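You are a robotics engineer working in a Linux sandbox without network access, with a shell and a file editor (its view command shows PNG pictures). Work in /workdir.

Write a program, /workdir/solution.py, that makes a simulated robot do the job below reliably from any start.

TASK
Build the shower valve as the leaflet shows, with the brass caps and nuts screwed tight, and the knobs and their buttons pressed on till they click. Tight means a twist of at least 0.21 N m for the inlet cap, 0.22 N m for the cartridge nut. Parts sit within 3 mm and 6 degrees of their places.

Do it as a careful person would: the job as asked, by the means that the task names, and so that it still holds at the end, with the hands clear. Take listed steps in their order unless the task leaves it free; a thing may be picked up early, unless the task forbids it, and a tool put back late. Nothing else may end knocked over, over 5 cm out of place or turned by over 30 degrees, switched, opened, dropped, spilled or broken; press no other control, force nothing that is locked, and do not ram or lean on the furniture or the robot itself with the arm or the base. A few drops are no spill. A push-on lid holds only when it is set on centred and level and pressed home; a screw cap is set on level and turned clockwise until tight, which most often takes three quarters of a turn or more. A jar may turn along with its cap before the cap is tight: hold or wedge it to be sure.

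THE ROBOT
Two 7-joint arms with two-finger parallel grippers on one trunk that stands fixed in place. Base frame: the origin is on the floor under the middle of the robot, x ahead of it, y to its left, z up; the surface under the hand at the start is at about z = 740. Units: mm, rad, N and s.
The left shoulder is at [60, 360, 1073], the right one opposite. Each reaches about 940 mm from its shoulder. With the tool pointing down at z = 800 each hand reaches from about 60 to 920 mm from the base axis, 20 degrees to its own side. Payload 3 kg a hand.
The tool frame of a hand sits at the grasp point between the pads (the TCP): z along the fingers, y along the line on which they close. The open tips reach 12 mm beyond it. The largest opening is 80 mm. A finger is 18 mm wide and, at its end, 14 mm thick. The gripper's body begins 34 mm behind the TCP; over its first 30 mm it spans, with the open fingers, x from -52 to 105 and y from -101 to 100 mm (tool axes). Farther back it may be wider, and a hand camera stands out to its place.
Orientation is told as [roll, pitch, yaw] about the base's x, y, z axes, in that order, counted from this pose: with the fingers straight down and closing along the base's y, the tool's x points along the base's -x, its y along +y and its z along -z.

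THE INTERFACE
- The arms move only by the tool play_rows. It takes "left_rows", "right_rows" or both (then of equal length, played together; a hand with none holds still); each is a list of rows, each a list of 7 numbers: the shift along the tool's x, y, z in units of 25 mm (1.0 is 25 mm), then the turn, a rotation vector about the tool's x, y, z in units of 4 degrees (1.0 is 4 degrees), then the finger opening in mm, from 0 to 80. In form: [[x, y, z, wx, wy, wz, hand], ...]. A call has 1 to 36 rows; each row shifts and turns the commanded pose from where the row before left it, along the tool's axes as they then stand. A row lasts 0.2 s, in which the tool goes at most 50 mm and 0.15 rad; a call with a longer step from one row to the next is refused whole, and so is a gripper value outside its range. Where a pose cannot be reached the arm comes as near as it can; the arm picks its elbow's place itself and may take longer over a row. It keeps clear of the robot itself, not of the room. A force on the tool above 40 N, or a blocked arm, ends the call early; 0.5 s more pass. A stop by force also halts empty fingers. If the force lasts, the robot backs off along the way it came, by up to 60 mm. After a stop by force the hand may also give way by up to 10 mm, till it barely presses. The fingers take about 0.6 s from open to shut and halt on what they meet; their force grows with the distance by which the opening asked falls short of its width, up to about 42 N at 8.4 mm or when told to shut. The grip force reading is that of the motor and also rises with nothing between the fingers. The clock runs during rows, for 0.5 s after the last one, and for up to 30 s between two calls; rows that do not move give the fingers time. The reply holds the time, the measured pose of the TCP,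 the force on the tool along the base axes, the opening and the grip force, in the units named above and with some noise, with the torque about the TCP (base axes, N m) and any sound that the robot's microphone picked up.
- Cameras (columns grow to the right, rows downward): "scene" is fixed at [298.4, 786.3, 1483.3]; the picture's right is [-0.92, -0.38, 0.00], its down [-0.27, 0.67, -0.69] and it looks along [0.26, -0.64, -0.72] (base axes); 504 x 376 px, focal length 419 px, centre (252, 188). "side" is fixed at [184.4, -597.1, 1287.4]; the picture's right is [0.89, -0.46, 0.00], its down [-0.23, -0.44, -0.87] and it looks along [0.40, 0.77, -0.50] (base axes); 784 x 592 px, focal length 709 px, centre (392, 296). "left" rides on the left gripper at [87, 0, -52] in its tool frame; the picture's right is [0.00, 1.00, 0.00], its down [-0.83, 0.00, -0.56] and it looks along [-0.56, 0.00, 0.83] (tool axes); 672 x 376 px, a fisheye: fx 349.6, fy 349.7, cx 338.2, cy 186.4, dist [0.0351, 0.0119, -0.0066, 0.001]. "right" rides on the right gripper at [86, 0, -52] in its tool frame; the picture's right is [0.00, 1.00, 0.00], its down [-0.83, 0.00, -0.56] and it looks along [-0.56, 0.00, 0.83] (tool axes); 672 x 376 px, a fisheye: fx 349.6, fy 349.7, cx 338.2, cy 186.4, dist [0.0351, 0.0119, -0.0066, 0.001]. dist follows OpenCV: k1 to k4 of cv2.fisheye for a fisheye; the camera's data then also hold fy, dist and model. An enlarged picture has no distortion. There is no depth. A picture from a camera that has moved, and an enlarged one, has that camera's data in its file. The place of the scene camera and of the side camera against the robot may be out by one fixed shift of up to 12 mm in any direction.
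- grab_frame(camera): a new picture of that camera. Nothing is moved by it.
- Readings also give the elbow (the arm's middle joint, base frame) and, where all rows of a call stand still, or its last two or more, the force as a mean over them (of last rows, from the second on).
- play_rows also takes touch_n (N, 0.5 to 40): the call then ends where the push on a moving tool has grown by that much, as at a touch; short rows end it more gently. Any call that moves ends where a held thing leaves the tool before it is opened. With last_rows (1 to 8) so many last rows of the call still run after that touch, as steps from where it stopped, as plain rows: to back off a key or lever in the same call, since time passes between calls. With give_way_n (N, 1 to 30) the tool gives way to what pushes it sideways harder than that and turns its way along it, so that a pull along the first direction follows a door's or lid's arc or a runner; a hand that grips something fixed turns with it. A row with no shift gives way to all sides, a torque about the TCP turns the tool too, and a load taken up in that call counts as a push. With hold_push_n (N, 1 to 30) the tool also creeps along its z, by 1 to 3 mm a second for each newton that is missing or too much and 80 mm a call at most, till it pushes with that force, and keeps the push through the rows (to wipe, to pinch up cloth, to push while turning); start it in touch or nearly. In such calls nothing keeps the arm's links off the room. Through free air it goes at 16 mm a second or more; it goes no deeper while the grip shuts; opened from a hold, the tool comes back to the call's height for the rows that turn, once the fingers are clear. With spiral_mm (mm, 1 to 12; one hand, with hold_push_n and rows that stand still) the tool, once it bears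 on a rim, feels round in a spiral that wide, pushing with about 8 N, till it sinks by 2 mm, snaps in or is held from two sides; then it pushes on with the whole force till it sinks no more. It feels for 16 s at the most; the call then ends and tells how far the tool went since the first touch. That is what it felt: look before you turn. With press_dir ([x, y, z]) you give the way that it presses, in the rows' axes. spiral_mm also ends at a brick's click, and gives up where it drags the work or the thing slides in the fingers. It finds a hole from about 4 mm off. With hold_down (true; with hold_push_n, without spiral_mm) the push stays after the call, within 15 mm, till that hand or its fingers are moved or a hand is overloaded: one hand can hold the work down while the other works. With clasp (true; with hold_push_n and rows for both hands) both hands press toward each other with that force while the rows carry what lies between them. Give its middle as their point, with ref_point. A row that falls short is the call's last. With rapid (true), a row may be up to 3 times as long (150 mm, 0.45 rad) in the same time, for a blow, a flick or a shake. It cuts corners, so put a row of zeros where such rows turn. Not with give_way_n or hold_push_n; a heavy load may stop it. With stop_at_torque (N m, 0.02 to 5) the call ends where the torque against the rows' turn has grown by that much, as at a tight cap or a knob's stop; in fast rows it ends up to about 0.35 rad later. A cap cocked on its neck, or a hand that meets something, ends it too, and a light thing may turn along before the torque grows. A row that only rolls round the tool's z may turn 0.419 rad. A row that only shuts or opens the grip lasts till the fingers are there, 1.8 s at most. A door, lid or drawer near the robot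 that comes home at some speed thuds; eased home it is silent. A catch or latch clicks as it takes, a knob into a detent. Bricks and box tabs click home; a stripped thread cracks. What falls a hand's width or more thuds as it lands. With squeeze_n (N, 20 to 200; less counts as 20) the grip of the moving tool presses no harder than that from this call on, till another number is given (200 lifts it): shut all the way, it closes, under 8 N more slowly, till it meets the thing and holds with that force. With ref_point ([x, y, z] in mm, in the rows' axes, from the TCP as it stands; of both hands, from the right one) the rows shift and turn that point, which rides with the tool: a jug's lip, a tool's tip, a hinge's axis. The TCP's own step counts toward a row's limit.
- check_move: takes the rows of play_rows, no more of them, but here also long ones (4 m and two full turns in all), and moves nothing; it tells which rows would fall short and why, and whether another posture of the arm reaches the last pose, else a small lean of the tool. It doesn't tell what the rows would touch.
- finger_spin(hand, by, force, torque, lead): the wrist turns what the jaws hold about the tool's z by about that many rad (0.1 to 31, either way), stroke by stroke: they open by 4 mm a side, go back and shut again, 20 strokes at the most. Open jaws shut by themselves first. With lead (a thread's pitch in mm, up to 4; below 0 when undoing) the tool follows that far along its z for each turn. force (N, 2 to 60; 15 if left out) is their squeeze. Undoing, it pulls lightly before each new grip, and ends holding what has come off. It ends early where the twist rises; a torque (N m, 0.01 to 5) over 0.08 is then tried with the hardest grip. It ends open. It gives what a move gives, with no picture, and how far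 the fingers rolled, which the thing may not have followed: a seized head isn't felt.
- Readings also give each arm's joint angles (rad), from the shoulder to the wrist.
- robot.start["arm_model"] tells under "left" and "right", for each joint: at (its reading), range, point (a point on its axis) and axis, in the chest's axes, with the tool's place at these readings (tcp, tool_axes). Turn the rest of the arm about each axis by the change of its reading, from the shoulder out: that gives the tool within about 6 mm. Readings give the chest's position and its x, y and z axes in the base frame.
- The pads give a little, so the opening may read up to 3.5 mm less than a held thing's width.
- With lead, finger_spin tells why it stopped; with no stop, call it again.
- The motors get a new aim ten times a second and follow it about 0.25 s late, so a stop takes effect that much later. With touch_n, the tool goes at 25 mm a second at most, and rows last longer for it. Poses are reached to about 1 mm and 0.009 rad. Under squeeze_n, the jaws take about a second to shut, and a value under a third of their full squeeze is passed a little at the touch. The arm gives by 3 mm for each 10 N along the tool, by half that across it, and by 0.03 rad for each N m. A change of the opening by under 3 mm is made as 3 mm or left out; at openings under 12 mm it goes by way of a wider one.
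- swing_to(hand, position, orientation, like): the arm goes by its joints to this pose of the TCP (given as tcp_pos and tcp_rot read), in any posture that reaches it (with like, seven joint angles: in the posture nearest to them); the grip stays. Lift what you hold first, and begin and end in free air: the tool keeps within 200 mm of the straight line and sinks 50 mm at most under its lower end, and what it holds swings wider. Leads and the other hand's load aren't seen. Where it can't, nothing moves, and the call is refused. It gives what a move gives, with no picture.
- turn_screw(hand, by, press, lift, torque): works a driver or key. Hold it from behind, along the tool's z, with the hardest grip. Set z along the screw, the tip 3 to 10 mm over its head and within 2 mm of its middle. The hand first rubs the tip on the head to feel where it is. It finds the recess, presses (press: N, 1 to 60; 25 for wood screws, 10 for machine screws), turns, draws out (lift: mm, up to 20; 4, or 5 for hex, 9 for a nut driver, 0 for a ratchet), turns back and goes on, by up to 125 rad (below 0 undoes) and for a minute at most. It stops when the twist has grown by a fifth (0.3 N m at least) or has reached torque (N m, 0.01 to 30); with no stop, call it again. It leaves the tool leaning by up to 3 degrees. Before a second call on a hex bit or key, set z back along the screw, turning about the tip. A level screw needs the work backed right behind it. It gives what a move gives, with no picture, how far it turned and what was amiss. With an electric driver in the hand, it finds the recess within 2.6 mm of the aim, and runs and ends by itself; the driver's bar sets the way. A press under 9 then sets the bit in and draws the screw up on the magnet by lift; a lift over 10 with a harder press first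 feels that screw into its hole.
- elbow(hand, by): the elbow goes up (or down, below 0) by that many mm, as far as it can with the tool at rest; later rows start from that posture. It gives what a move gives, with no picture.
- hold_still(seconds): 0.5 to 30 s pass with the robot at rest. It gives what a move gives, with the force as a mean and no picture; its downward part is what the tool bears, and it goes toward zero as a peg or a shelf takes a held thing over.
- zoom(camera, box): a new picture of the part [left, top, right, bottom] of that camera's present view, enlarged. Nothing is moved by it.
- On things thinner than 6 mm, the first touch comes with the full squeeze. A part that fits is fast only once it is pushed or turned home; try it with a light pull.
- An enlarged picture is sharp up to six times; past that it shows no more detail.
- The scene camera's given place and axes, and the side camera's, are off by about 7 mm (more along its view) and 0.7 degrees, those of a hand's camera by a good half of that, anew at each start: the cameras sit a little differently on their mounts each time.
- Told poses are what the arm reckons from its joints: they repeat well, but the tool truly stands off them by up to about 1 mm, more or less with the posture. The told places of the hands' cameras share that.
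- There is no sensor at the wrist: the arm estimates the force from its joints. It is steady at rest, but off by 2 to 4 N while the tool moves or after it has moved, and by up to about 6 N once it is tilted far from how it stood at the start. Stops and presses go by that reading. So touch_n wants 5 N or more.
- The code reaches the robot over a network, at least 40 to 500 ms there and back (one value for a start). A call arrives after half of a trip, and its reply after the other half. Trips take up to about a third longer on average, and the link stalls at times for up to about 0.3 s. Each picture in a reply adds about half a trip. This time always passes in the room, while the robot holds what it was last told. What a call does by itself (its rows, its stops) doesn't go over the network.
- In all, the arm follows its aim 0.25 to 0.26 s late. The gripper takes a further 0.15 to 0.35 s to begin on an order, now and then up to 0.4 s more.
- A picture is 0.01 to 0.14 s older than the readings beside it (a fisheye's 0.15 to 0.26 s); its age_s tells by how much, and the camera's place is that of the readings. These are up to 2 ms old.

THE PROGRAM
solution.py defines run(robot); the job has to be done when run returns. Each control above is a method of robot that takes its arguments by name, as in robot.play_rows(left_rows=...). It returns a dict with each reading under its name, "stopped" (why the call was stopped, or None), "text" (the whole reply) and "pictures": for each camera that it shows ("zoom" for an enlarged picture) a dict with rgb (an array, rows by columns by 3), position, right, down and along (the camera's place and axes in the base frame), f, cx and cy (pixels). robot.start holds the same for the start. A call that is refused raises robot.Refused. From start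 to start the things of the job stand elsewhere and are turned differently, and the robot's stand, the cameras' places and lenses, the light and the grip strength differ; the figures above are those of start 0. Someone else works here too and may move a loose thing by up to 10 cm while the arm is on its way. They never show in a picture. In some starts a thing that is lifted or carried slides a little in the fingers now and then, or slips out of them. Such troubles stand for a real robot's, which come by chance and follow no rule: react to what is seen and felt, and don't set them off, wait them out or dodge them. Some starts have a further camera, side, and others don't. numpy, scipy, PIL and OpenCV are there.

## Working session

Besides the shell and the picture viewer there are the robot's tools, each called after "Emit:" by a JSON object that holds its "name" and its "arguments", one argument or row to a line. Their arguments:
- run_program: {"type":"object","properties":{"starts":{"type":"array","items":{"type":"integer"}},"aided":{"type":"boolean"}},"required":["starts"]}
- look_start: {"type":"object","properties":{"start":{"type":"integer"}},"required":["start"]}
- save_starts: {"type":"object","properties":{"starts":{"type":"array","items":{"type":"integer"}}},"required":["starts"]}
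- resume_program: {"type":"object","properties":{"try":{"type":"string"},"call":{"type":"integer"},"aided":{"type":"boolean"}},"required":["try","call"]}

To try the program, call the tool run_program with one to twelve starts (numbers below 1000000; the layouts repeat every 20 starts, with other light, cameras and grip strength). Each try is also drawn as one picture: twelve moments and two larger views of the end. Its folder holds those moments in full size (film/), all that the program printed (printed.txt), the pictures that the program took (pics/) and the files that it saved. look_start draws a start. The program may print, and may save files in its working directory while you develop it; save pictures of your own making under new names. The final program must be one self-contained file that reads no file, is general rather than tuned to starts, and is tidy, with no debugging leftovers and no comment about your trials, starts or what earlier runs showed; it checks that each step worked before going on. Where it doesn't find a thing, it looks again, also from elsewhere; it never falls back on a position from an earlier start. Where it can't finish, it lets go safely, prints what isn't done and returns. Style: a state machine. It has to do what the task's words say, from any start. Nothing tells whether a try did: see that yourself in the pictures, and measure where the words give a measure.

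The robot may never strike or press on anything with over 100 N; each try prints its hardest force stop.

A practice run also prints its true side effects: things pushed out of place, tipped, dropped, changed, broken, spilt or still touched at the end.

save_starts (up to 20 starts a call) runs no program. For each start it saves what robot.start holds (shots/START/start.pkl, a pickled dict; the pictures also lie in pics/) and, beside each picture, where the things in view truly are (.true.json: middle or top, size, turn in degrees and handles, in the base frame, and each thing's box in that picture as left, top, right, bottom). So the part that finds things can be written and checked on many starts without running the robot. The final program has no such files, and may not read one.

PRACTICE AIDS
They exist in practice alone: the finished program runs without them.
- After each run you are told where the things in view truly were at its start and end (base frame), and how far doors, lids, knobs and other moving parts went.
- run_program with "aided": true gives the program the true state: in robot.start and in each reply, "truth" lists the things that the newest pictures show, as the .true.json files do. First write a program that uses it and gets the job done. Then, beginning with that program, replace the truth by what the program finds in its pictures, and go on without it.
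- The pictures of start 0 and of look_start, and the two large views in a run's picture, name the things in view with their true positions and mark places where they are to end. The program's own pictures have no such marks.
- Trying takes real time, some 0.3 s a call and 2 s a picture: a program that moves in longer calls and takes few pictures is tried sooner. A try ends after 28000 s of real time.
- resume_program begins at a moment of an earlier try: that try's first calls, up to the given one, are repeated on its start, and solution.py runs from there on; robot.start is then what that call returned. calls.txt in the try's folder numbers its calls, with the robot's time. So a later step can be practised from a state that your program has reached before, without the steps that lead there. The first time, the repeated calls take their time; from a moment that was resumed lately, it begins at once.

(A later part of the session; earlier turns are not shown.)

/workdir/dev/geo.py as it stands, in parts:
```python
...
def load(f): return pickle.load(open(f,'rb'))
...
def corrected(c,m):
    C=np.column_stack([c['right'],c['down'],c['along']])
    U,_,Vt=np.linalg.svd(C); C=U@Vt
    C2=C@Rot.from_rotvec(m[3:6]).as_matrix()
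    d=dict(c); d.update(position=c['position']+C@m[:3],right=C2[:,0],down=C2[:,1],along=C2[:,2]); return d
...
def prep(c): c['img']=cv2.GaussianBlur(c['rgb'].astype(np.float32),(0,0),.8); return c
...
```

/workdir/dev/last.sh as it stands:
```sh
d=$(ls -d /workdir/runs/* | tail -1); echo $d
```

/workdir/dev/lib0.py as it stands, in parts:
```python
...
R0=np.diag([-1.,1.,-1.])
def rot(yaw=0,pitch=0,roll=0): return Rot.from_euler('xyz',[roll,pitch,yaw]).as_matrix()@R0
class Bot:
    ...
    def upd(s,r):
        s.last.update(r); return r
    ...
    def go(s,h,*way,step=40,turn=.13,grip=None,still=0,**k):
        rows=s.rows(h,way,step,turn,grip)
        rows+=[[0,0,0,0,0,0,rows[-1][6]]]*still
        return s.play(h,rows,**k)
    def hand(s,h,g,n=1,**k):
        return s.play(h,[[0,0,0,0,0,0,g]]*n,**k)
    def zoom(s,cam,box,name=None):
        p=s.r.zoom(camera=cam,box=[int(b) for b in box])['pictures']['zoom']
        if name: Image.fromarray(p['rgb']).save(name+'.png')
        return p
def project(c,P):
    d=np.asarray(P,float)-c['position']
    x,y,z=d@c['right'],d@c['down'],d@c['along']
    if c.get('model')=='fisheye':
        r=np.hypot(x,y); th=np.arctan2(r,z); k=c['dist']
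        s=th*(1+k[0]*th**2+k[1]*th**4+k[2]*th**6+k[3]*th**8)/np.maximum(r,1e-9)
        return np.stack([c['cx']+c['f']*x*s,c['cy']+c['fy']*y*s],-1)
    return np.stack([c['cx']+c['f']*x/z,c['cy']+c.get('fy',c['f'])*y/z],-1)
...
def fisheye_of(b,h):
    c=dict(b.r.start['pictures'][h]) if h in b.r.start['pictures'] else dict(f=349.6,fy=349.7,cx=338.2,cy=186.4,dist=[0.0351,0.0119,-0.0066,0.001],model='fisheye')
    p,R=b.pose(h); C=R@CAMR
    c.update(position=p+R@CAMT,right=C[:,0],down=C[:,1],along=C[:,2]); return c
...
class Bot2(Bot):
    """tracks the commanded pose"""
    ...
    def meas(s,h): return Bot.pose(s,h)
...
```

Emit:
{"name": "run_program", "arguments": {
  "starts": [1],
  "aided": true
}}

```text
start 1: the program ran to its end; ended at 135 s after 99 calls; force stops 0; side effects: none; picture: runs/008_start1/film.png
truly, at the start (base frame, mm): check valve middle [552.0, 359.0, 750.0], turned -109.0 degrees; gauze strainer middle [419.0, 411.0, 747.0], turned 30.0 degrees; check valve middle [417.0, -254.0, 750.0], turned 114.0 degrees; gauze strainer middle [582.0, -144.0, 747.0], turned -61.0 degrees; thermostat cartridge middle [634.0, -177.0, 772.0], turned 103.0 degrees; chrome sleeve middle [427.0, 205.0, 760.0], turned 53.0 degrees; flow cartridge middle [624.0, 37.0, 772.0], turned 92.0 degrees; chrome sleeve middle [469.0, -358.0, 760.0], turned -172.0 degrees; trim plate middle [615.0, 200.0, 754.0], turned -90.0 degrees; stop ring middle [346.0, -245.0, 745.0], turned -19.0 degrees; inlet cap middle [358.0, 130.0, 753.0], turned 93.0 degrees; inlet cap middle [355.0, -57.0, 753.0], turned -169.0 degrees; cartridge nut middle [340.0, 0.0, 748.0], turned 6.0 degrees; black knob middle [526.0, 163.0, 753.0], turned -6.0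 degrees; red knob button middle [347.0, -322.0, 748.0], turned -130.0 degrees; cartridge nut middle [578.0, -212.0, 748.0], turned -107.0 degrees
truly, at the end (base frame, mm): check valve middle [552.0, 359.0, 750.0], turned -109.0 degrees; gauze strainer middle [419.0, 411.0, 747.0], turned 30.0 degrees; check valve middle [417.0, -254.0, 750.0], turned 114.0 degrees; gauze strainer middle [582.0, -144.0, 747.0], turned -61.0 degrees; thermostat cartridge middle [634.0, -177.0, 772.0], turned 103.0 degrees; chrome sleeve middle [427.0, 205.0, 760.0], turned 53.0 degrees; flow cartridge middle [624.0, 37.0, 772.0], turned 92.0 degrees; chrome sleeve middle [469.0, -358.0, 760.0], turned -172.0 degrees; trim plate middle [615.0, 200.0, 754.0], turned -90.0 degrees; stop ring middle [346.0, -245.0, 745.0], turned -19.0 degrees; inlet cap middle [358.0, 130.0, 753.0], turned 93.0 degrees; inlet cap middle [355.0, -57.0, 753.0], turned -169.0 degrees; cartridge nut middle [340.0, 0.0, 748.0], turned 6.0 degrees; black knob middle [526.0, 163.0, 753.0], turned -6.0 degrees; red knob button middle [347.0, -322.0, 748.0], turned -130.0 degrees; cartridge nut middle [578.0, -212.0, 748.0], turned -107.0 degrees
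478.6, 43.3, 855.3] rot=[-0.003, 0.003, 0.742] F=[1.1, -0.5, 0.9] T=[0.07, 0.11, -0.06] w=80.0 g=0.1 stop=None pics=[] real=0.5
  E fast15 0.28 -0.37 0.3 -4.0 0.0 -4.0
right t=116.0 pos=[478.0, 43.2, 900.3] rot=[-0.002, 0.0, 0.75] F=[1.1, 0.1, -1.3] T=[-0.01, 0.03, -0.06] w=80.0 g=0.2 stop=None pics=[] real=0.5
  E up -0.32 -0.47 0.3 -1.0 -1.0 4.0
  E swing 0.3 0.07 -0.1 2.0 -5.0 -2.0
117.8
right t=118.8 pos=[416.9, 30.2, 869.8] rot=[0.0, -0.005, -0.019] F=[2.5, -0.6, 0.7] T=[-0.05, 0.13, 0.02] w=80.0 g=0.0 stop=None pics=[] real=0.5
  E down30 0.1 0.37 -0.2 -0.0 -5.0 2.0
  E hold -0.1 0.37 0.1 2.0 -5.0 2.0
right t=121.9 pos=[416.6, 30.1, 865.5] rot=[0.002, -0.005, -0.019] F=[2.3, -0.6, 0.5] T=[0.12, 0.22, 0.0] w=80.0 g=0.1 stop=None pics=[] real=0.7
  E slow5 -0.2 0.27 0.5 2.0 -5.0 2.0
right t=123.5 pos=[417.4, 29.7, 860.3] rot=[0.002, -0.005, -0.019] F=[1.9, -0.6, 0.8] T=[0.05, 0.14, -0.07] w=80.0 g=0.0 stop=None pics=[] real=0.7
  E slow10 0.6 -0.13 0.3 2.0 -5.0 2.0
right t=124.5 pos=[416.8, 30.2, 855.0] rot=[0.0, -0.005, -0.019] F=[2.1, -1.1, 0.5] T=[0.06, 0.11, 0.05] w=80.0 g=0.1 stop=None pics=[] real=0.5
  E fast15 -0.0 0.37 0.0 -0.0 -5.0 2.0
right t=125.4 pos=[417.0, 29.5, 900.7] rot=[0.002, -0.005, -0.019] F=[2.4, -1.2, -0.7] T=[0.16, 0.15, -0.05] w=80.0 g=0.1 stop=None pics=[] real=0.5
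  E up 0.2 -0.33 0.7 2.0 -5.0 2.0
right t=127.4 pos=[574.8, -155.8, 899.8] rot=[0.002, 0.005, -0.196] F=[1.6, 0.3, -1.5] T=[0.01, 0.11, -0.14] w=80.0 g=0.0 stop=None pics=[] real=1.0
  E go -0.5 0.14 -0.2 3.0 5.0 3.0
right t=128.4 pos=[575.2, -156.7, 870.0] rot=[0.002, 0.004, -0.196] F=[2.2, -1.2, -2.3] T=[0.16, 0.15, -0.06] w=80.0 g=0.1 stop=None pics=[] real=0.5
  E down30 -0.1 -0.76 0.0 3.0 4.0 3.0
  E hold -0.2 -0.46 0.2 3.0 4.0 3.0
right t=131.5 pos=[575.2, -156.1, 864.9] rot=[0.0, 0.004, -0.196] F=[2.1, -1.5, -2.2] T=[0.08, 0.01, -0.16] w=80.0 g=0.0 stop=None pics=[] real=0.7
  E slow5 -0.1 -0.16 -0.1 1.0 4.0 3.0
right t=133.1 pos=[575.2, -155.8, 859.8] rot=[0.001, 0.002, -0.196] F=[1.3, -1.8, -1.7] T=[0.15, 0.18, -0.1] w=80.0 g=0.0 stop=None pics=[] real=0.7
  E slow10 -0.1 0.14 -0.2 1.0 2.0 3.0
right t=134.1 pos=[575.2, -155.9, 855.1] rot=[0.001, 0.002, -0.196] F=[1.4, -1.1, -2.0] T=[0.11, 0.11, -0.04] w=80.0 g=0.0 stop=None pics=[] real=0.6
  E fast15 -0.1 0.04 0.1 1.0 2.0 3.0
right t=135.1 pos=[575.5, -156.4, 899.9] rot=[0.0, 0.002, -0.196] F=[2.1, -0.8, -1.9] T=[0.05, 0.23, -0.01] w=80.0 g=0.1 stop=None pics=[] real=0.5
  E up 0.2 -0.46 -0.1 0.0 2.0 3.0
```

```bash
cd /workdir; d=$(dev/last.sh); grep "  E" $d/printed.txt | awk '{printf "%s %s %s %s (%s %s %s) | ", $2,$3,$4,$5,$6,$7,$8; if ($2=="up") print ""}' | sed 's/\.0 / /g; s/\.0)/)/g'; grep -c . $d/calls.txt
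```

```text
swing -0.19 0.05 0 (-1 3 -2) | down30 -0.29 -0.15 0.3 (-1 3 -1) | hold -0.19 0.05 0.4 (-1 3 -1) | slow5 -0.09 0.05 0.2 (-1 3 -1) | slow10 0.21 0.35 -0.1 (-1 3 -1) | fast15 0.11 0.05 -0.1 (-1 3 -1) | up 0.01 -0.15 -0.4 (-2 1 -1) | 
go 0.45 0.24 0.2 (-0 -4 3) | down30 -0.05 -0.26 -0.3 (-1 -5 1) | hold -0.15 -0.36 -0.2 (-1 -5 1) | slow5 0.25 -0.16 0.3 (-1 -5 1) | slow10 -0.15 -0.16 -0.3 (-1 -5 1) | fast15 0.05 -0.06 0.1 (-1 -5 1) | up -0.05 -0.36 0.2 (0 -6 1) | 
go -0.22 0.08 0.2 (0 -4 1) | down30 0.28 0.18 -0.2 (-2 -4 5) | hold 0.18 0.28 0.1 (-0 -4 5) | slow5 0.08 0.28 0.3 (-2 -4 5) | slow10 -0.02 -0.02 -0.2 (-2 -4 5) | fast15 -0.02 0.08 0.1 (-0 -4 5) | up -0.62 -0.12 -0.1 (-1 -5 5) | 
go -0.68 0.04 -0.1 (7 1 3) | down30 -0.08 0.24 0.3 (3 -0 -1) | hold -0.28 0.44 0.3 (3 -0 -1) | slow5 -0.18 0.34 0.2 (3 -0 -1) | slow10 -0.38 0.14 0 (3 -0 -1) | fast15 -0.18 0.24 -0.1 (3 -0 -1) | up -0.98 0.24 -0.3 (2 -0 1) | 
swing 0.26 0.15 -0.2 (-1 -3 -0) | down30 0.06 0.15 0.2 (-1 -3 -0) | hold 0.06 0.05 0.1 (-1 -3 -0) | slow5 0.06 -0.05 -0.4 (-1 -3 -0) | slow10 0.06 0.15 -0.2 (-1 -3 -0) | fast15 0.26 0.25 0 (-1 -3 -0) | up -0.24 0.15 0.4 (-1 -3 -0) | 
go 0.04 -0.23 0.2 (1 -4 3) | down30 0.44 -0.03 0 (-1 -1 2) | hold 0.44 -0.03 -0.2 (0 -3 2) | slow5 0.44 -0.03 0.2 (-1 -1 2) | slow10 0.34 0.07 0.5 (-1 -1 2) | fast15 0.64 -0.13 0.4 (-1 -1 2) | up 0.24 -0.03 -0.4 (0 0 2) | 
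go -0.38 0.32 -0.5 (-4 -2 -1) | down30 0.02 0.02 0.4 (-4 0 -1) | hold 0.02 0.02 0.1 (-5 1 -1) | slow5 -0.48 0.12 0 (-5 1 -1) | slow10 -0.18 0.02 0.4 (-5 1 -1) | fast15 0.02 0.52 -0.2 (-5 1 -1) | up -0.38 -0.08 0.5 (-4 0 1) | 
go -0.31 0.29 -0.4 (-1 5 1) | down30 -0.01 0.19 0 (-1 5 5) | hold -0.11 0.19 0.1 (-1 4 5) | slow5 0.29 0.29 0.3 (1 4 5) | slow10 -0.01 0.19 0 (-1 5 5) | fast15 0.09 -0.01 0.1 (-1 5 5) | up 0.09 -0.11 -0.5 (-1 4 5) | 
swing -0.82 0.14 0.3 (-2 -4 1) | down30 0.18 -0.16 0 (-2 -2 1) | hold 0.08 -0.16 0.2 (-2 -2 2) | slow5 -0.12 0.04 0.2 (-2 -2 2) | slow10 -0.22 0.24 0.1 (-2 -2 2) | fast15 -0.32 0.04 0.2 (-4 -2 2) | up -0.22 -0.36 0.1 (-2 -2 2) | 
go 0.03 0.22 -0.2 (-6 2 -5) | down30 -0.17 0.32 -0.2 (-5 1 -5) | hold -0.17 0.32 -0.1 (-5 1 -5) | slow5 -0.37 0.32 -0.1 (-5 1 -5) | slow10 0.03 0.82 0 (-6 -1 -5) | fast15 -0.67 0.12 -0.3 (-6 1 -5) | up 0.03 -0.38 -0.4 (-6 1 -5) | 
go -0.81 -0.65 0.7 (4 -1 6) | down30 -0.01 0.45 -0.6 (0 0 0) | hold 0.09 0.25 -0.2 (0 -1 0) | slow5 -0.01 0.35 0.3 (0 -1 0) | slow10 -0.11 0.65 0.1 (0 -1 0) | fast15 0.09 0.35 0.2 (0 -1 0) | up 0.29 -0.45 -0.3 (0 -1 0) | 
go -0.32 0.03 -0.3 (-7 0 -1) | down30 0.08 -0.17 0.4 (-4 0 -4) | hold 0.18 -0.37 0.4 (-4 0 -4) | slow5 -0.02 -0.37 -0.1 (-4 0 -4) | slow10 0.18 -0.37 0.2 (-4 0 -4) | fast15 0.28 -0.37 0.3 (-4 0 -4) | up -0.32 -0.47 0.3 (-1 -1 4) | 
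swing 0.3 0.07 -0.1 (2 -5 -2) | down30 0.1 0.37 -0.2 (-0 -5 2) | hold -0.1 0.37 0.1 (2 -5 2) | slow5 -0.2 0.27 0.5 (2 -5 2) | slow10 0.6 -0.13 0.3 (2 -5 2) | fast15 -0 0.37 0 (-0 -5 2) | up 0.2 -0.33 0.7 (2 -5 2) | 
go -0.5 0.14 -0.2 (3 5 3) | down30 -0.1 -0.76 0 (3 4 3) | hold -0.2 -0.46 0.2 (3 4 3) | slow5 -0.1 -0.16 -0.1 (1 4 3) | slow10 -0.1 0.14 -0.2 (1 2 3) | fast15 -0.1 0.04 0.1 (1 2 3) | up 0.2 -0.46 -0.1 (0 2 3) | 
99
```

```bash
cd /workdir/dev; cat > fing.py <<'E'
from geo import *
np.set_printoptions(precision=2,suppress=True,linewidth=200)
d='/workdir/runs/005_start1/'; x=np.load('ba1.npy')
def intool(c):
    p,R=c['tool']; e=dict(c); e['position']=R.T@(c['position']-p)
    for k in('right','down','along'): e[k]=R.T@c[k]
    return e
names=['fin0_0','fin20_0','fin50_1','fin50_-1','fin80_1','fin80_-1']
V={n:prep(load(d+n+'.pkl')) for n in names}
for n,c in V.items(): e=intool(c); print(n,c['w'],e['position'],np.round(e['along'],4).tolist(),np.round(e['right'],4).tolist())
import glob
A=[intool(load(f)) for f in glob.glob(d+'*.pkl')]
m={k:np.mean([a[k] for a in A],0) for k in('position','right','down','along')}; print({k:np.round(v,4).tolist() for k,v in m.items()},np.std([a['position'] for a in A],0))
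V={n:corrected({**c,**m},x[:6]) for n,c in V.items()}
pts=dict(bt=[(343,151),(242,135),(220,127)],to=[(389,152),(290,137),(263,130)],bb=[(358,286),(296,261),(288,243)],ob=[(411,286),(344,263),(334,244)],wi=[(344,287),(283,262),(277,243)],wo=[(425,287),(357,263),(346,244)],wr=[(333,384),(247,352),(227,328)])
for k,u in pts.items():
    f=lambda P:np.concatenate([project(V[n],P+[0,V[n]['w']/2,0])-np.array(q)/.7 for n,q in zip(['fin0_0','fin50_1','fin80_1'],u)])
    o=least_squares(f,np.array([8,5,0.])); print(k,o.x,np.abs(o.fun).max())
E
python3 fing.py; for s in 0 1 2 3 4 5; do python3 - <<E
import pickle,numpy as np,sys
sys.path.insert(0,'.')
from lib0 import *
s=pickle.load(open('/workdir/shots/$s/start.pkl','rb'))
for h in('left','right'):
    c=s['pictures'][h]; R=Rot.from_euler('xyz',s[h+'_tcp_rot']).as_matrix()@R0
    print($s,h,np.round(R.T@(c['position']-s[h+'_tcp_pos']),2),np.round(R.T@c['along'],4),np.round(R.T@c['right'],4),c['f'],c['cx'],c['cy'],c['rgb'].shape,c.get('model'))
E
done
```

```text
fin0_0 0.0 [ 86.61   0.62 -51.16] [-0.5633, 0.0015, 0.8263] [0.0008, 1.0, -0.0012]
fin20_0 20.0 [ 86.61   0.62 -51.16] [-0.5633, 0.0015, 0.8263] [0.0008, 1.0, -0.0012]
fin50_1 50.1 [ 86.61   0.62 -51.16] [-0.5633, 0.0015, 0.8263] [0.0008, 1.0, -0.0012]
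fin50_-1 50.1 [ 86.61   0.62 -51.16] [-0.5633, 0.0015, 0.8263] [0.0008, 1.0, -0.0012]
fin80_1 80.0 [ 86.61   0.62 -51.16] [-0.5633, 0.0015, 0.8263] [0.0008, 1.0, -0.0012]
fin80_-1 80.0 [ 86.61   0.62 -51.16] [-0.5633, 0.0015, 0.8263] [0.0008, 1.0, -0.0012]
{'position': [86.6879, 0.5402, -51.2308], 'right': [0.0001, 1.0, -0.0002], 'down': [-0.8265, -0.0, -0.5629], 'along': [-0.5629, 0.0003, 0.8265]} [0.47 0.29 0.17]
bt [ 9.16  8.86 12.17] 1.0954884497475632
to [ 9.95 13.52 11.28] 3.5063326311110927
bb [10.54  8.69 -3.73] 3.3664170589354967
ob [10.46 13.37 -3.77] 1.8363900675970513
wi [10.66  7.4  -3.88] 2.7758423173871165
wo [10.42 14.62 -3.78] 1.8148968256227818
wr [-6.19  7.47 -3.86] 4.3684135564028
0 left [ 8.770e+01 -2.000e-02 -5.018e+01] [-5.613e-01 -1.000e-04  8.276e-01] [5.e-04 1.e+00 6.e-04] 349.6 338.2 186.4 (376, 672, 3) fisheye
0 right [ 85.9   -0.3  -51.37] [-5.606e-01  1.000e-04  8.280e-01] [6.e-04 1.e+00 2.e-04] 349.6 338.2 186.4 (376, 672, 3) fisheye
1 left [ 85.9  -0.7 -50.3] [-5.626e-01 -3.000e-04  8.268e-01] [-3.e-04  1.e+00  2.e-04] 349.6 338.2 186.4 (376, 672, 3) fisheye
1 right [ 86.7   0.6 -51.2] [-5.627e-01 -1.000e-04  8.267e-01] [-2.e-04  1.e+00 -1.e-04] 349.6 338.2 186.4 (376, 672, 3) fisheye
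2 left [ 85.7    0.41 -50.  ] [-5.627e-01 -5.000e-04  8.267e-01] [-1.4e-03  1.0e+00 -3.0e-04] 349.6 338.2 186.4 (376, 672, 3) fisheye
2 right [ 87.3   0.  -51.3] [-5.620e-01 -1.000e-04  8.271e-01] [-2.e-04  1.e+00  1.e-04] 349.6 338.2 186.4 (376, 672, 3) fisheye
3 left [ 84.3   0.7 -46.4] [-0.5624  0.0015  0.8269] [ 0.0012  1.     -0.001 ] 349.6 338.2 186.4 (376, 672, 3) fisheye
3 right [ 86.5   -0.65 -51.  ] [-0.5622  0.0015  0.827 ] [ 1.6e-03  1.0e+00 -7.0e-04] 349.6 338.2 186.4 (376, 672, 3) fisheye
4 left [ 85.9   0.2 -50.9] [-5.628e-01 -4.000e-04  8.266e-01] [-1.6e-03  1.0e+00 -5.0e-04] 349.6 338.2 186.4 (376, 672, 3) fisheye
4 right [ 87.    0.1 -51.6] [-5.617e-01  2.000e-04  8.273e-01] [-7.e-04  1.e+00 -6.e-04] 349.6 338.2 186.4 (376, 672, 3) fisheye
5 left [ 85.8   0.2 -50.6] [-5.628e-01  4.000e-04  8.265e-01] [-3.e-04  1.e+00 -7.e-04] 349.6 338.2 186.4 (376, 672, 3) fisheye
5 right [ 8.680e+01  3.000e-02 -5.157e+01] [-5.617e-01 -1.000e-04  8.273e-01] [4.e-04 1.e+00 5.e-04] 349.6 338.2 186.4 (376, 672, 3) fisheye
```

```bash
cd /workdir/dev; python3 - <<'E'
from geo import *
import glob
np.set_printoptions(precision=2,suppress=True,linewidth=200)
d='/workdir/runs/005_start1/'
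A=[load(f) for f in sorted(glob.glob(d+'cal*.pkl')+glob.glob(d+'p_*.pkl'))]
M=[];y=[]
for c in A:
    p,R=c['tool']; C=np.column_stack([c['right'],c['down'],c['along']])
    print(p,Rot.from_matrix(R@R0).as_euler('xyz'),'tool:',R.T@(c['position']-p),'rot',1000*Rot.from_matrix(CAMR.T@R.T@C).as_rotvec())
    M.append(np.hstack([R,np.eye(3)])); y.append(c['position']-p)
M=np.vstack(M); y=np.concatenate(y); s=np.linalg.lstsq(M,y,rcond=None)[0]; print(s,(y-M@s).reshape(-1,3).std(0))
E
```

```text
[427.1   0.3 951.6] [0. 0. 0.] tool: [ 86.8   0.7 -51.2] rot [ 0.14  0.08 -0.09]
[516.8   0.1 987.9] [-0.   0.5  0. ] tool: [ 86.18   0.71 -51.09] rot [1.13 0.1  1.05]
[362.1   0.5 946.6] [ 0.   -0.3  -0.01] tool: [ 86.75   0.62 -51.44] rot [ 0.27  0.26 -1.02]
[432.3 -34.1 969.3] [0.  0.  0.8] tool: [ 85.93   0.52 -51.24] rot [ 0.39  0.52 -0.75]
[461.4 -46.5 969.1] [-0.01  0.    1.5 ] tool: [ 85.84   0.26 -51.3 ] rot [ 0.49 -0.41 -0.21]
[503.3 -42.4 986.5] [ 0.  -0.   2.3] tool: [ 86.11  -0.35 -51.09] rot [ 0.98 -0.44 -0.48]
[521.2  -7.4 987.2] [ 0. -0.  3.] tool: [ 86.11  -0.48 -51.07] rot [ 1.83 -0.12  0.56]
[466.9  29.6 991.8] [-0.   0.4  1.5] tool: [ 85.44   0.21 -51.53] rot [ 1.67 -0.27 -0.4 ]
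[409.3  -0.4 986.3] [-0. -0.  0.] tool: [ 87.2    0.7  -51.18] rot [-0.25 -0.    0.2 ]
[431.8  33.9 968.7] [-0.   0.  -0.8] tool: [ 87.2   -0.11 -51.25] rot [-0.8   1.53  0.24]
[456.4  46.9 969.8] [ 0.   0.  -1.4] tool: [ 87.35   0.08 -51.03] rot [-0.52 -0.25  1.32]
[579.9 160.7 870.6] [0.   0.45 0.  ] tool: [ 86.51   0.6  -51.23] rot [-0.16  0.09  0.81]
[485.7 163.8 879.6] [ 0.   -0.55 -0.  ] tool: [ 86.91   0.4  -51.29] rot [-0.39 -0.47 -0.5 ]
[410.9 -56.8 870.7] [0.   0.45 0.  ] tool: [ 86.05   0.52 -50.92] rot [-0.17 -0.05  0.58]
[313.  -56.9 879.2] [ 0.   -0.55 -0.01] tool: [ 87.25   0.59 -51.5 ] rot [-0.14  0.97 -0.03]
[677.2 -18.8 869.8] [0.   0.45 0.  ] tool: [ 86.41   0.77 -51.18] rot [ 0.22 -0.27 -0.14]
[580.3 -19.4 879.3] [-0.   -0.55 -0.01] tool: [ 87.36   0.69 -51.33] rot [0.18 0.3  0.34]
[521.  -99.3 895.2] [-0.    0.45  0.  ] tool: [ 86.59   0.61 -51.09] rot [-0.5   0.49  0.92]
[ 423.4 -100.7  917.2] [ 0.   -0.55 -0.01] tool: [ 87.1    0.55 -51.17] rot [-0.36  1.07  0.39]
[ 473.8 -254.3  870.1] [ 0.    0.45 -0.  ] tool: [ 86.41   0.73 -51.17] rot [-0.08 -0.62 -0.78]
[ 375.9 -253.8  876.7] [ 0.   -0.54  0.  ] tool: [ 87.38   0.3  -51.46] rot [ 0.1  -0.1   0.49]
[671.3  34.5 878.8] [-0.    0.42  0.  ] tool: [ 86.47   0.72 -51.27] rot [ 1.13 -0.87 -0.15]
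[582.4  37.3 899. ] [-0.   -0.55  0.  ] tool: [ 87.16   0.7  -51.44] rot [ 0.15  0.02 -0.55]
[520.2 -37.8 895.8] [-0.    0.45  0.  ] tool: [ 86.17   0.57 -51.1 ] rot [-0.04  0.76 -0.57]
[423.4 -37.4 916.4] [ 0.   -0.55 -0.01] tool: [ 87.31   0.8  -51.42] rot [-0.02 -0.22  0.19]
[ 637.9 -143.8  870. ] [-0.    0.45 -0.01] tool: [ 86.35   0.62 -51.01] rot [-0.54  0.45 -0.04]
[ 540.1 -143.9  873.4] [ 0.   -0.55 -0.  ] tool: [ 86.94   0.7  -51.43] rot [ 0.31 -0.99 -0.95]
[ 633.7 -212.2  870.3] [0.   0.45 0.  ] tool: [ 86.73   0.6  -51.18] rot [ 0.44 -0.28 -0.77]
[ 536.4 -212.8  874.7] [ 0.01 -0.55  0.  ] tool: [ 87.28   0.46 -51.63] rot [ 0.31  0.37 -0.33]
[ 402.5 -322.4  869.4] [0.   0.45 0.  ] tool: [ 86.53   0.81 -51.14] rot [-0.63  0.39  0.87]
[ 345.  -321.9  872.1] [-0.   -0.14 -0.  ] tool: [ 86.92   0.91 -51.01] rot [-0.84 -0.63  0.17]
[ 400.5 -245.2  870. ] [0.   0.45 0.  ] tool: [ 86.58   0.56 -51.44] rot [0.89 0.07 0.1 ]
[ 334.7 -244.9  871.3] [-0.   -0.25  0.  ] tool: [ 87.16   0.69 -51.17] rot [ 0.08 -0.59  0.41]
[ 524.7 -357.8  870.1] [0.   0.45 0.  ] tool: [ 86.4    0.68 -51.08] rot [ 0.18 -0.2  -0.03]
[ 427.7 -358.   887.3] [-0.   -0.55  0.  ] tool: [ 87.3    0.85 -51.41] rot [ 1.26 -0.03 -0.68]
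[ 689.1 -175.9  877.9] [-0.    0.45  0.  ] tool: [ 86.41   0.41 -50.95] rot [0.32 1.19 0.63]
[ 593.1 -177.7  899.2] [-0.   -0.55 -0.  ] tool: [ 87.34   0.79 -51.56] rot [0.52 0.15 0.14]
[ 86.55  -0.04 -52.01  -0.25   0.68  -0.85] [0.17 0.14 0.14]
```

```bash
cd /workdir; cat > dev/e6.py <<'E'
def keep(b,h,box,name):
    b.upd(b.r.hold_still(seconds=0.6))
    p=b.zoom(h,box); p['tool']=b.meas(h); p['q']=b.last[h+'_joint angles']; p['w']=b.last[h+'_grip_width']; p['hand']=h
    pickle.dump(p,open(name+'.pkl','wb')); return p
def keepat(b,h,P,rad,name):
    c=fisheye_of(b,h); u,v=project(c,P); r=max(20,rad*c['f']/np.linalg.norm(np.array(P)-c['position']))
    return keep(b,h,[max(0,u-r),max(0,v-r),min(672,u+r),min(376,v+r)],name)
def run(robot):
    b=Bot2(robot)
    import sys; sys.stdout=open('log.txt','w')
    pl=[t for t in robot.start['truth'] if t['name']=='trim plate'][0]['centre']
    V=np.array([pl[0]-135,pl[1]-200,740.]); pickle.dump((V,robot.start),open('start.pkl','wb'))
    park=lambda s:((330,s*480,1050),rot())
    b.go('left',park(1)); b.go('right',park(-1))
    for h,s in(('right',-1),('left',1)):
        k=0
        for dx,dy in [(-110,330),(90,330),(90,110),(-110,110)]:
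            b.go(h,((V[0]+dx,V[1]+s*dy,1060),rot())); keep(b,h,(168,0,508,190),f'sv_{h}{k}'); k+=1
        for k,(dx,dy,z,yaw,rad) in enumerate([(-10,0,960,0,140),(-20,0,980,-s*1.571,140),(0,s*60,900,-s*1.571,90),(0,-s*60,900,-s*1.571,90),(0,s*35,850,-s*1.571,60),(30,0,960,-s*2.8,140)]):
            b.go(h,((V[0]+dx,V[1]+dy,z),rot(yaw))); keepat(b,h,V+[-10,dy+s*20 if abs(dy)>1 else 0,35],rad,f'cal_{h}{k}')
        b.go(h,((V[0]-20,V[1]+s*300,1000),rot(-s*1.)),grip=30); p,R=b.meas(h); keepat(b,h,p+R@[5,0,3],38,f'fin_{h}0')
        b.hand(h,80)
        for k in(1,-1): keepat(b,h,p+R@[5,k*47,3],22,f'fin_{h}{k}')
        b.go(h,park(s))
    sys.stdout.flush(); sys.stdout=sys.__stdout__
E
cat dev/lib0.py dev/e6.py > solution.py
```

```text
(no output)
```

Emit:
{"name": "run_program", "arguments": {
  "starts": [0,3,4,7,12,18],
  "aided": true
}}

```text
start 0: the program ran to its end; ended at 96 s after 80 calls; force stops 0; side effects: none; picture: runs/009_start0/film.png
truly, at the start (base frame, mm): check valve middle [532.0, 257.0, 750.0], turned 148.0 degrees; gauze strainer middle [462.0, 258.0, 747.0], turned -50.0 degrees; check valve middle [555.0, -136.0, 750.0], turned 63.0 degrees; gauze strainer middle [714.0, 9.0, 747.0], turned 98.0 degrees; thermostat cartridge middle [600.0, -249.0, 772.0], turned -31.0 degrees; chrome sleeve middle [664.0, 454.0, 760.0], turned -147.0 degrees; flow cartridge middle [569.0, 320.0, 772.0], turned -35.0 degrees; chrome sleeve middle [616.0, -136.0, 760.0], turned -145.0 degrees; trim plate middle [765.0, 300.0, 754.0], turned -90.0 degrees; stop ring middle [794.0, 72.0, 745.0], turned 35.0 degrees; inlet cap middle [550.0, 521.0, 753.0], turned -122.0 degrees; inlet cap middle [506.0, -100.0, 753.0],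 turned -151.0 degrees; cartridge nut middle [480.0, 440.0, 748.0], turned -156.0 degrees; black knob middle [479.0, 143.0, 753.0], turned 158.0 degrees; red knob button middle [442.0, -170.0, 748.0], turned -152.0 degrees; cartridge nut middle [495.0, 27.0, 748.0], turned -140.0 degrees
truly, at the end (base frame, mm): check valve middle [532.0, 257.0, 750.0], turned 148.0 degrees; gauze strainer middle [462.0, 258.0, 747.0], turned -50.0 degrees; check valve middle [555.0, -136.0, 750.0], turned 63.0 degrees; gauze strainer middle [714.0, 9.0, 747.0], turned 98.0 degrees; thermostat cartridge middle [600.0, -249.0, 772.0], turned -31.0 degrees; chrome sleeve middle [664.0, 454.0, 760.0], turned -147.0 degrees; flow cartridge middle [569.0, 320.0, 772.0], turned -35.0 degrees; chrome sleeve middle [616.0, -136.0, 760.0], turned -145.0 degrees; trim plate middle [765.0, 300.0, 754.0], turned -90.0 degrees; stop ring middle [794.0, 72.0, 745.0], turned 35.0 degrees; inlet cap middle [550.0, 521.0, 753.0], turned -122.0 degrees; inlet cap middle [506.0, -100.0, 753.0], turned -151.0 degrees; cartridge nut middle [480.0, 440.0, 748.0], turned -156.0 degrees; black knob middle [479.0, 143.0, 753.0], turned 158.0 degrees; red knob button middle [442.0, -170.0, 748.0], turned -152.0 degrees; cartridge nut middle [495.0, 27.0, 748.0], turned -140.0 degrees

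start 3: the program crashed; ended at 0 s after 1 calls; force stops 0; side effects: none; picture: runs/009_start3/film.png
truly, at the start (base frame, mm): check valve middle [426.0, 249.0, 750.0], turned 173.0 degrees; gauze strainer middle [384.0, 238.0, 747.0], turned -23.0 degrees; check valve middle [382.0, -337.0, 750.0], turned 23.0 degrees; gauze strainer middle [345.0, -45.0, 747.0], turned -176.0 degrees; thermostat cartridge middle [391.0, -71.0, 772.0], turned -39.0 degrees; chrome sleeve middle [539.0, 411.0, 760.0], turned -147.0 degrees; flow cartridge middle [377.0, 310.0, 772.0], turned 37.0 degrees; chrome sleeve middle [469.0, -404.0, 760.0], turned 7.0 degrees; trim plate middle [665.0, 200.0, 754.0], turned -90.0 degrees; stop ring middle [447.0, -49.0, 745.0], turned -159.0 degrees; inlet cap middle [390.0, 83.0, 753.0], turned 6.0 degrees; inlet cap middle [485.0, -279.0, 753.0], turned -30.0 degrees; cartridge nut middle [446.0, 362.0, 748.0], turned -128.0 degrees; black knob middle [424.0, 176.0, 753.0], turned 169.0 degrees; red knob button middle [411.0, -137.0, 748.0], turned 22.0 degrees; cartridge nut middle [606.0, -187.0, 748.0], turned 132.0 degrees
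truly, at the end (base frame, mm): check valve middle [426.0, 249.0, 750.0], turned 173.0 degrees; gauze strainer middle [384.0, 238.0, 747.0], turned -23.0 degrees; check valve middle [382.0, -337.0, 750.0], turned 23.0 degrees; gauze strainer middle [345.0, -45.0, 747.0], turned -176.0 degrees; thermostat cartridge middle [391.0, -71.0, 772.0], turned -39.0 degrees; chrome sleeve middle [539.0, 411.0, 760.0], turned -147.0 degrees; flow cartridge middle [377.0, 310.0, 772.0], turned 37.0 degrees; chrome sleeve middle [469.0, -404.0, 760.0], turned 7.0 degrees; trim plate middle [665.0, 200.0, 754.0], turned -90.0 degrees; stop ring middle [447.0, -49.0, 745.0], turned -159.0 degrees; inlet cap middle [390.0, 83.0, 753.0], turned 6.0 degrees; inlet cap middle [485.0, -279.0, 753.0], turned -30.0 degrees; cartridge nut middle [446.0, 362.0, 748.0], turned -128.0 degrees; black knob middle [424.0, 176.0, 753.0], turned 169.0 degrees; red knob button middle [411.0, -137.0, 748.0], turned 22.0 degrees; cartridge nut middle [606.0, -187.0, 748.0], turned 132.0 degrees
Traceback (most recent call last):
  File "solution.py", line 121, in run
    b.go('left',park(1)); b.go('right',park(-1))
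    ~~~~^^^^^^^^^^^^^^^^
  File "solution.py", line 36, in go
    return s.play(h,rows,**k)
           ~~~~~~^^^^^^^^^^^^
  File "solution.py", line 81, in play
    r=Bot.play(s,h,rows,**k)
  File "solution.py", line 28, in play
    r=s.upd(s.r.play_rows(**{h+'_rows':rows[i:i+36]},**k))
            ~~~~~~~~~~~~~^^^^^^^^^^^^^^^^^^^^^^^^^^^^^^^^
Refused: 80.1 is not a number from 0 to 80

start 4: the program ran to its end; ended at 93 s after 80 calls; force stops 0; side effects: none; picture: runs/009_start4/film.png
truly, at the start (base frame, mm): check valve middle [410.0, 268.0, 750.0], turned -117.0 degrees; gauze strainer middle [265.0, 11.0, 747.0], turned -65.0 degrees; check valve middle [629.0, -129.0, 750.0], turned -160.0 degrees; gauze strainer middle [314.0, -169.0, 747.0], turned 46.0 degrees; thermostat cartridge middle [562.0, 55.0, 772.0], turned 132.0 degrees; chrome sleeve middle [361.0, 351.0, 760.0], turned 109.0 degrees; flow cartridge middle [390.0, 458.0, 772.0], turned -28.0 degrees; chrome sleeve middle [370.0, -338.0, 760.0], turned -136.0 degrees; trim plate middle [565.0, 250.0, 754.0], turned -90.0 degrees; stop ring middle [522.0, -176.0, 745.0], turned 62.0 degrees; inlet cap middle [476.0, 286.0, 753.0], turned 147.0 degrees; inlet cap middle [447.0, -233.0, 753.0], turned 0.0 degrees; cartridge nut middle [292.0, -69.0, 748.0], turned 114.0 degrees; black knob middle [286.0, 236.0, 753.0], turned -178.0 degrees; red knob button middle [336.0, 21.0, 748.0], turned -4.0 degrees; cartridge nut middle [533.0, -92.0, 748.0], turned -175.0 degrees
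truly, at the end (base frame, mm): check valve middle [410.0, 268.0, 750.0], turned -117.0 degrees; gauze strainer middle [265.0, 11.0, 747.0], turned -65.0 degrees; check valve middle [629.0, -129.0, 750.0], turned -160.0 degrees; gauze strainer middle [314.0, -169.0, 747.0], turned 46.0 degrees; thermostat cartridge middle [562.0, 55.0, 772.0], turned 132.0 degrees; chrome sleeve middle [361.0, 351.0, 760.0], turned 109.0 degrees; flow cartridge middle [390.0, 458.0, 772.0], turned -28.0 degrees; chrome sleeve middle [370.0, -338.0, 760.0], turned -136.0 degrees; trim plate middle [565.0, 250.0, 754.0], turned -90.0 degrees; stop ring middle [522.0, -176.0, 745.0], turned 62.0 degrees; inlet cap middle [476.0, 286.0, 753.0], turned 147.0 degrees; inlet cap middle [447.0, -233.0, 753.0], turned 0.0 degrees; cartridge nut middle [292.0, -69.0, 748.0], turned 114.0 degrees; black knob middle [286.0, 236.0, 753.0], turned -178.0 degrees; red knob button middle [336.0, 21.0, 748.0], turned -4.0 degrees; cartridge nut middle [533.0, -92.0, 748.0], turned -175.0 degrees

start 7: the program ran to its end; ended at 95 s after 80 calls; force stops 0; side effects: none; picture: runs/009_start7/film.png
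truly, at the start (base frame, mm): check valve middle [546.0, 257.0, 750.0], turned -95.0 degrees; gauze strainer middle [692.0, 367.0, 747.0], turned 129.0 degrees; check valve middle [443.0, -92.0, 750.0], turned -126.0 degrees; gauze strainer middle [624.0, 8.0, 747.0], turned 142.0 degrees; thermostat cartridge middle [681.0, 124.0, 772.0], turned 71.0 degrees; chrome sleeve middle [375.0, 397.0, 760.0], turned -161.0 degrees; flow cartridge middle [365.0, 192.0, 772.0], turned 28.0 degrees; chrome sleeve middle [580.0, -102.0, 760.0], turned 158.0 degrees; trim plate middle [615.0, 300.0, 754.0], turned -90.0 degrees; stop ring middle [380.0, 114.0, 745.0], turned 15.0 degrees; inlet cap middle [450.0, 362.0, 753.0], turned -97.0 degrees; inlet cap middle [338.0, -297.0, 753.0], turned 86.0 degrees; cartridge nut middle [492.0, 449.0, 748.0], turned 82.0 degrees; black knob middle [393.0, 295.0, 753.0], turned -9.0 degrees; red knob button middle [365.0, -174.0, 748.0], turned 38.0 degrees; cartridge nut middle [335.0, 48.0, 748.0], turned 177.0 degrees
truly, at the end (base frame, mm): check valve middle [546.0, 257.0, 750.0], turned -95.0 degrees; gauze strainer middle [692.0, 367.0, 747.0], turned 129.0 degrees; check valve middle [443.0, -92.0, 750.0], turned -126.0 degrees; gauze strainer middle [624.0, 8.0, 747.0], turned 142.0 degrees; thermostat cartridge middle [681.0, 124.0, 772.0], turned 71.0 degrees; chrome sleeve middle [375.0, 397.0, 760.0], turned -161.0 degrees; flow cartridge middle [365.0, 192.0, 772.0], turned 28.0 degrees; chrome sleeve middle [580.0, -102.0, 760.0], turned 158.0 degrees; trim plate middle [615.0, 300.0, 754.0], turned -90.0 degrees; stop ring middle [380.0, 114.0, 745.0], turned 15.0 degrees; inlet cap middle [450.0, 362.0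, 753.0], turned -97.0 degrees; inlet cap middle [338.0, -297.0, 753.0], turned 86.0 degrees; cartridge nut middle [492.0, 449.0, 748.0], turned 82.0 degrees; black knob middle [393.0, 295.0, 753.0], turned -9.0 degrees; red knob button middle [365.0, -174.0, 748.0], turned 38.0 degrees; cartridge nut middle [335.0, 48.0, 748.0], turned 177.0 degrees

start 12: the program crashed; ended at 0 s after 1 calls; force stops 0; side effects: none; picture: runs/009_start12/film.png
truly, at the start (base frame, mm): check valve middle [643.0, 250.0, 750.0], turned 56.0 degrees; gauze strainer middle [537.0, 119.0, 747.0], turned 10.0 degrees; check valve middle [363.0, -25.0, 750.0], turned 93.0 degrees; gauze strainer middle [395.0, -156.0, 747.0], turned -88.0 degrees; thermostat cartridge middle [333.0, -70.0, 772.0], turned 64.0 degrees; chrome sleeve middle [368.0, 146.0, 760.0], turned -161.0 degrees; flow cartridge middle [332.0, 14.0, 772.0], turned 3.0 degrees; chrome sleeve middle [354.0, -295.0, 760.0], turned -59.0 degrees; trim plate middle [615.0, 100.0, 754.0], turned -90.0 degrees; stop ring middle [566.0, -295.0, 745.0], turned -83.0 degrees; inlet cap middle [391.0, 75.0, 753.0], turned -115.0 degrees; inlet cap middle [662.0, -403.0, 753.0], turned -110.0 degrees; cartridge nut middle [480.0, 108.0, 748.0], turned -133.0 degrees; black knob middle [373.0, 267.0, 753.0], turned -99.0 degrees; red knob button middle [475.0, -525.0, 748.0], turned 15.0 degrees; cartridge nut middle [567.0, -486.0, 748.0], turned -178.0 degrees
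truly, at the end (base frame, mm): check valve middle [643.0, 250.0, 750.0], turned 56.0 degrees; gauze strainer middle [537.0, 119.0, 747.0], turned 10.0 degrees; check valve middle [363.0, -25.0, 750.0], turned 93.0 degrees; gauze strainer middle [395.0, -156.0, 747.0], turned -88.0 degrees; thermostat cartridge middle [333.0, -70.0, 772.0], turned 64.0 degrees; chrome sleeve middle [368.0, 146.0, 760.0], turned -161.0 degrees; flow cartridge middle [332.0, 14.0, 772.0], turned 3.0 degrees; chrome sleeve middle [354.0, -295.0, 760.0], turned -59.0 degrees; trim plate middle [615.0, 100.0, 754.0], turned -90.0 degrees; stop ring middle [566.0, -295.0, 745.0], turned -83.0 degrees; inlet cap middle [391.0, 75.0, 753.0], turned -115.0 degrees; inlet cap middle [662.0, -403.0, 753.0], turned -110.0 degrees; cartridge nut middle [480.0, 108.0, 748.0], turned -133.0 degrees; black knob middle [373.0, 267.0, 753.0], turned -99.0 degrees; red knob button middle [475.0, -525.0, 748.0], turned 15.0 degrees; cartridge nut middle [567.0, -486.0, 748.0], turned -178.0 degrees
Traceback (most recent call last):
  File "solution.py", line 121, in run
    b.go('left',park(1)); b.go('right',park(-1))
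    ~~~~^^^^^^^^^^^^^^^^
  File "solution.py", line 36, in go
    return s.play(h,rows,**k)
           ~~~~~~^^^^^^^^^^^^
  File "solution.py", line 81, in play
    r=Bot.play(s,h,rows,**k)
  File "solution.py", line 28, in play
    r=s.upd(s.r.play_rows(**{h+'_rows':rows[i:i+36]},**k))
            ~~~~~~~~~~~~~^^^^^^^^^^^^^^^^^^^^^^^^^^^^^^^^
Refused: 80.1 is not a number from 0 to 80

start 18: the program crashed; ended at 0 s after 1 calls; force stops 0; side effects: none; picture: runs/009_start18/film.png
truly, at the start (base frame, mm): check valve middle [491.0, 118.0, 750.0], turned -140.0 degrees; gauze strainer middle [621.0, 387.0, 747.0], turned 21.0 degrees; check valve middle [620.0, -223.0, 750.0], turned 93.0 degrees; gauze strainer middle [669.0, -292.0, 747.0], turned 22.0 degrees; thermostat cartridge middle [523.0, -70.0, 772.0], turned -151.0 degrees; chrome sleeve middle [573.0, 176.0, 760.0], turned 6.0 degrees; flow cartridge middle [525.0, 70.0, 772.0], turned 80.0 degrees; chrome sleeve middle [790.0, -206.0, 760.0], turned 114.0 degrees; trim plate middle [765.0, 150.0, 754.0], turned -90.0 degrees; stop ring middle [671.0, -230.0, 745.0], turned 128.0 degrees; inlet cap middle [840.0, 146.0, 753.0], turned -114.0 degrees; inlet cap middle [804.0, -107.0, 753.0], turned -84.0 degrees; cartridge nut middle [518.0, 7.0, 748.0], turned -92.0 degrees; black knob middle [567.0, 306.0, 753.0], turned -99.0 degrees; red knob button middle [581.0, -327.0, 748.0], turned 92.0 degrees; cartridge nut middle [785.0, -34.0, 748.0], turned -133.0 degrees
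truly, at the end (base frame, mm): check valve middle [491.0, 118.0, 750.0], turned -140.0 degrees; gauze strainer middle [621.0, 387.0, 747.0], turned 21.0 degrees; check valve middle [620.0, -223.0, 750.0], turned 93.0 degrees; gauze strainer middle [669.0, -292.0, 747.0], turned 22.0 degrees; thermostat cartridge middle [523.0, -70.0, 772.0], turned -151.0 degrees; chrome sleeve middle [573.0, 176.0, 760.0], turned 6.0 degrees; flow cartridge middle [525.0, 70.0, 772.0], turned 80.0 degrees; chrome sleeve middle [790.0, -206.0, 760.0], turned 114.0 degrees; trim plate middle [765.0, 150.0, 754.0], turned -90.0 degrees; stop ring middle [671.0, -230.0, 745.0], turned 128.0 degrees; inlet cap middle [840.0, 146.0, 753.0], turned -114.0 degrees; inlet cap middle [804.0, -107.0, 753.0], turned -84.0 degrees; cartridge nut middle [518.0, 7.0, 748.0], turned -92.0 degrees; black knob middle [567.0, 306.0, 753.0], turned -99.0 degrees; red knob button middle [581.0, -327.0, 748.0], turned 92.0 degrees; cartridge nut middle [785.0, -34.0, 748.0], turned -133.0 degrees
Traceback (most recent call last):
  File "solution.py", line 121, in run
    b.go('left',park(1)); b.go('right',park(-1))
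    ~~~~^^^^^^^^^^^^^^^^
  File "solution.py", line 36, in go
    return s.play(h,rows,**k)
           ~~~~~~^^^^^^^^^^^^
  File "solution.py", line 81, in play
    r=Bot.play(s,h,rows,**k)
  File "solution.py", line 28, in play
    r=s.upd(s.r.play_rows(**{h+'_rows':rows[i:i+36]},**k))
            ~~~~~~~~~~~~~^^^^^^^^^^^^^^^^^^^^^^^^^^^^^^^^
Refused: 80.1 is not a number from 0 to 80
```

```bash
cd /workdir; ls runs
```

```text
002_start1
003_start1
004_start1
005_start1
006_start1
007_start1
008_start1
009_start0
009_start12
009_start18
009_start3
009_start4
009_start7
```

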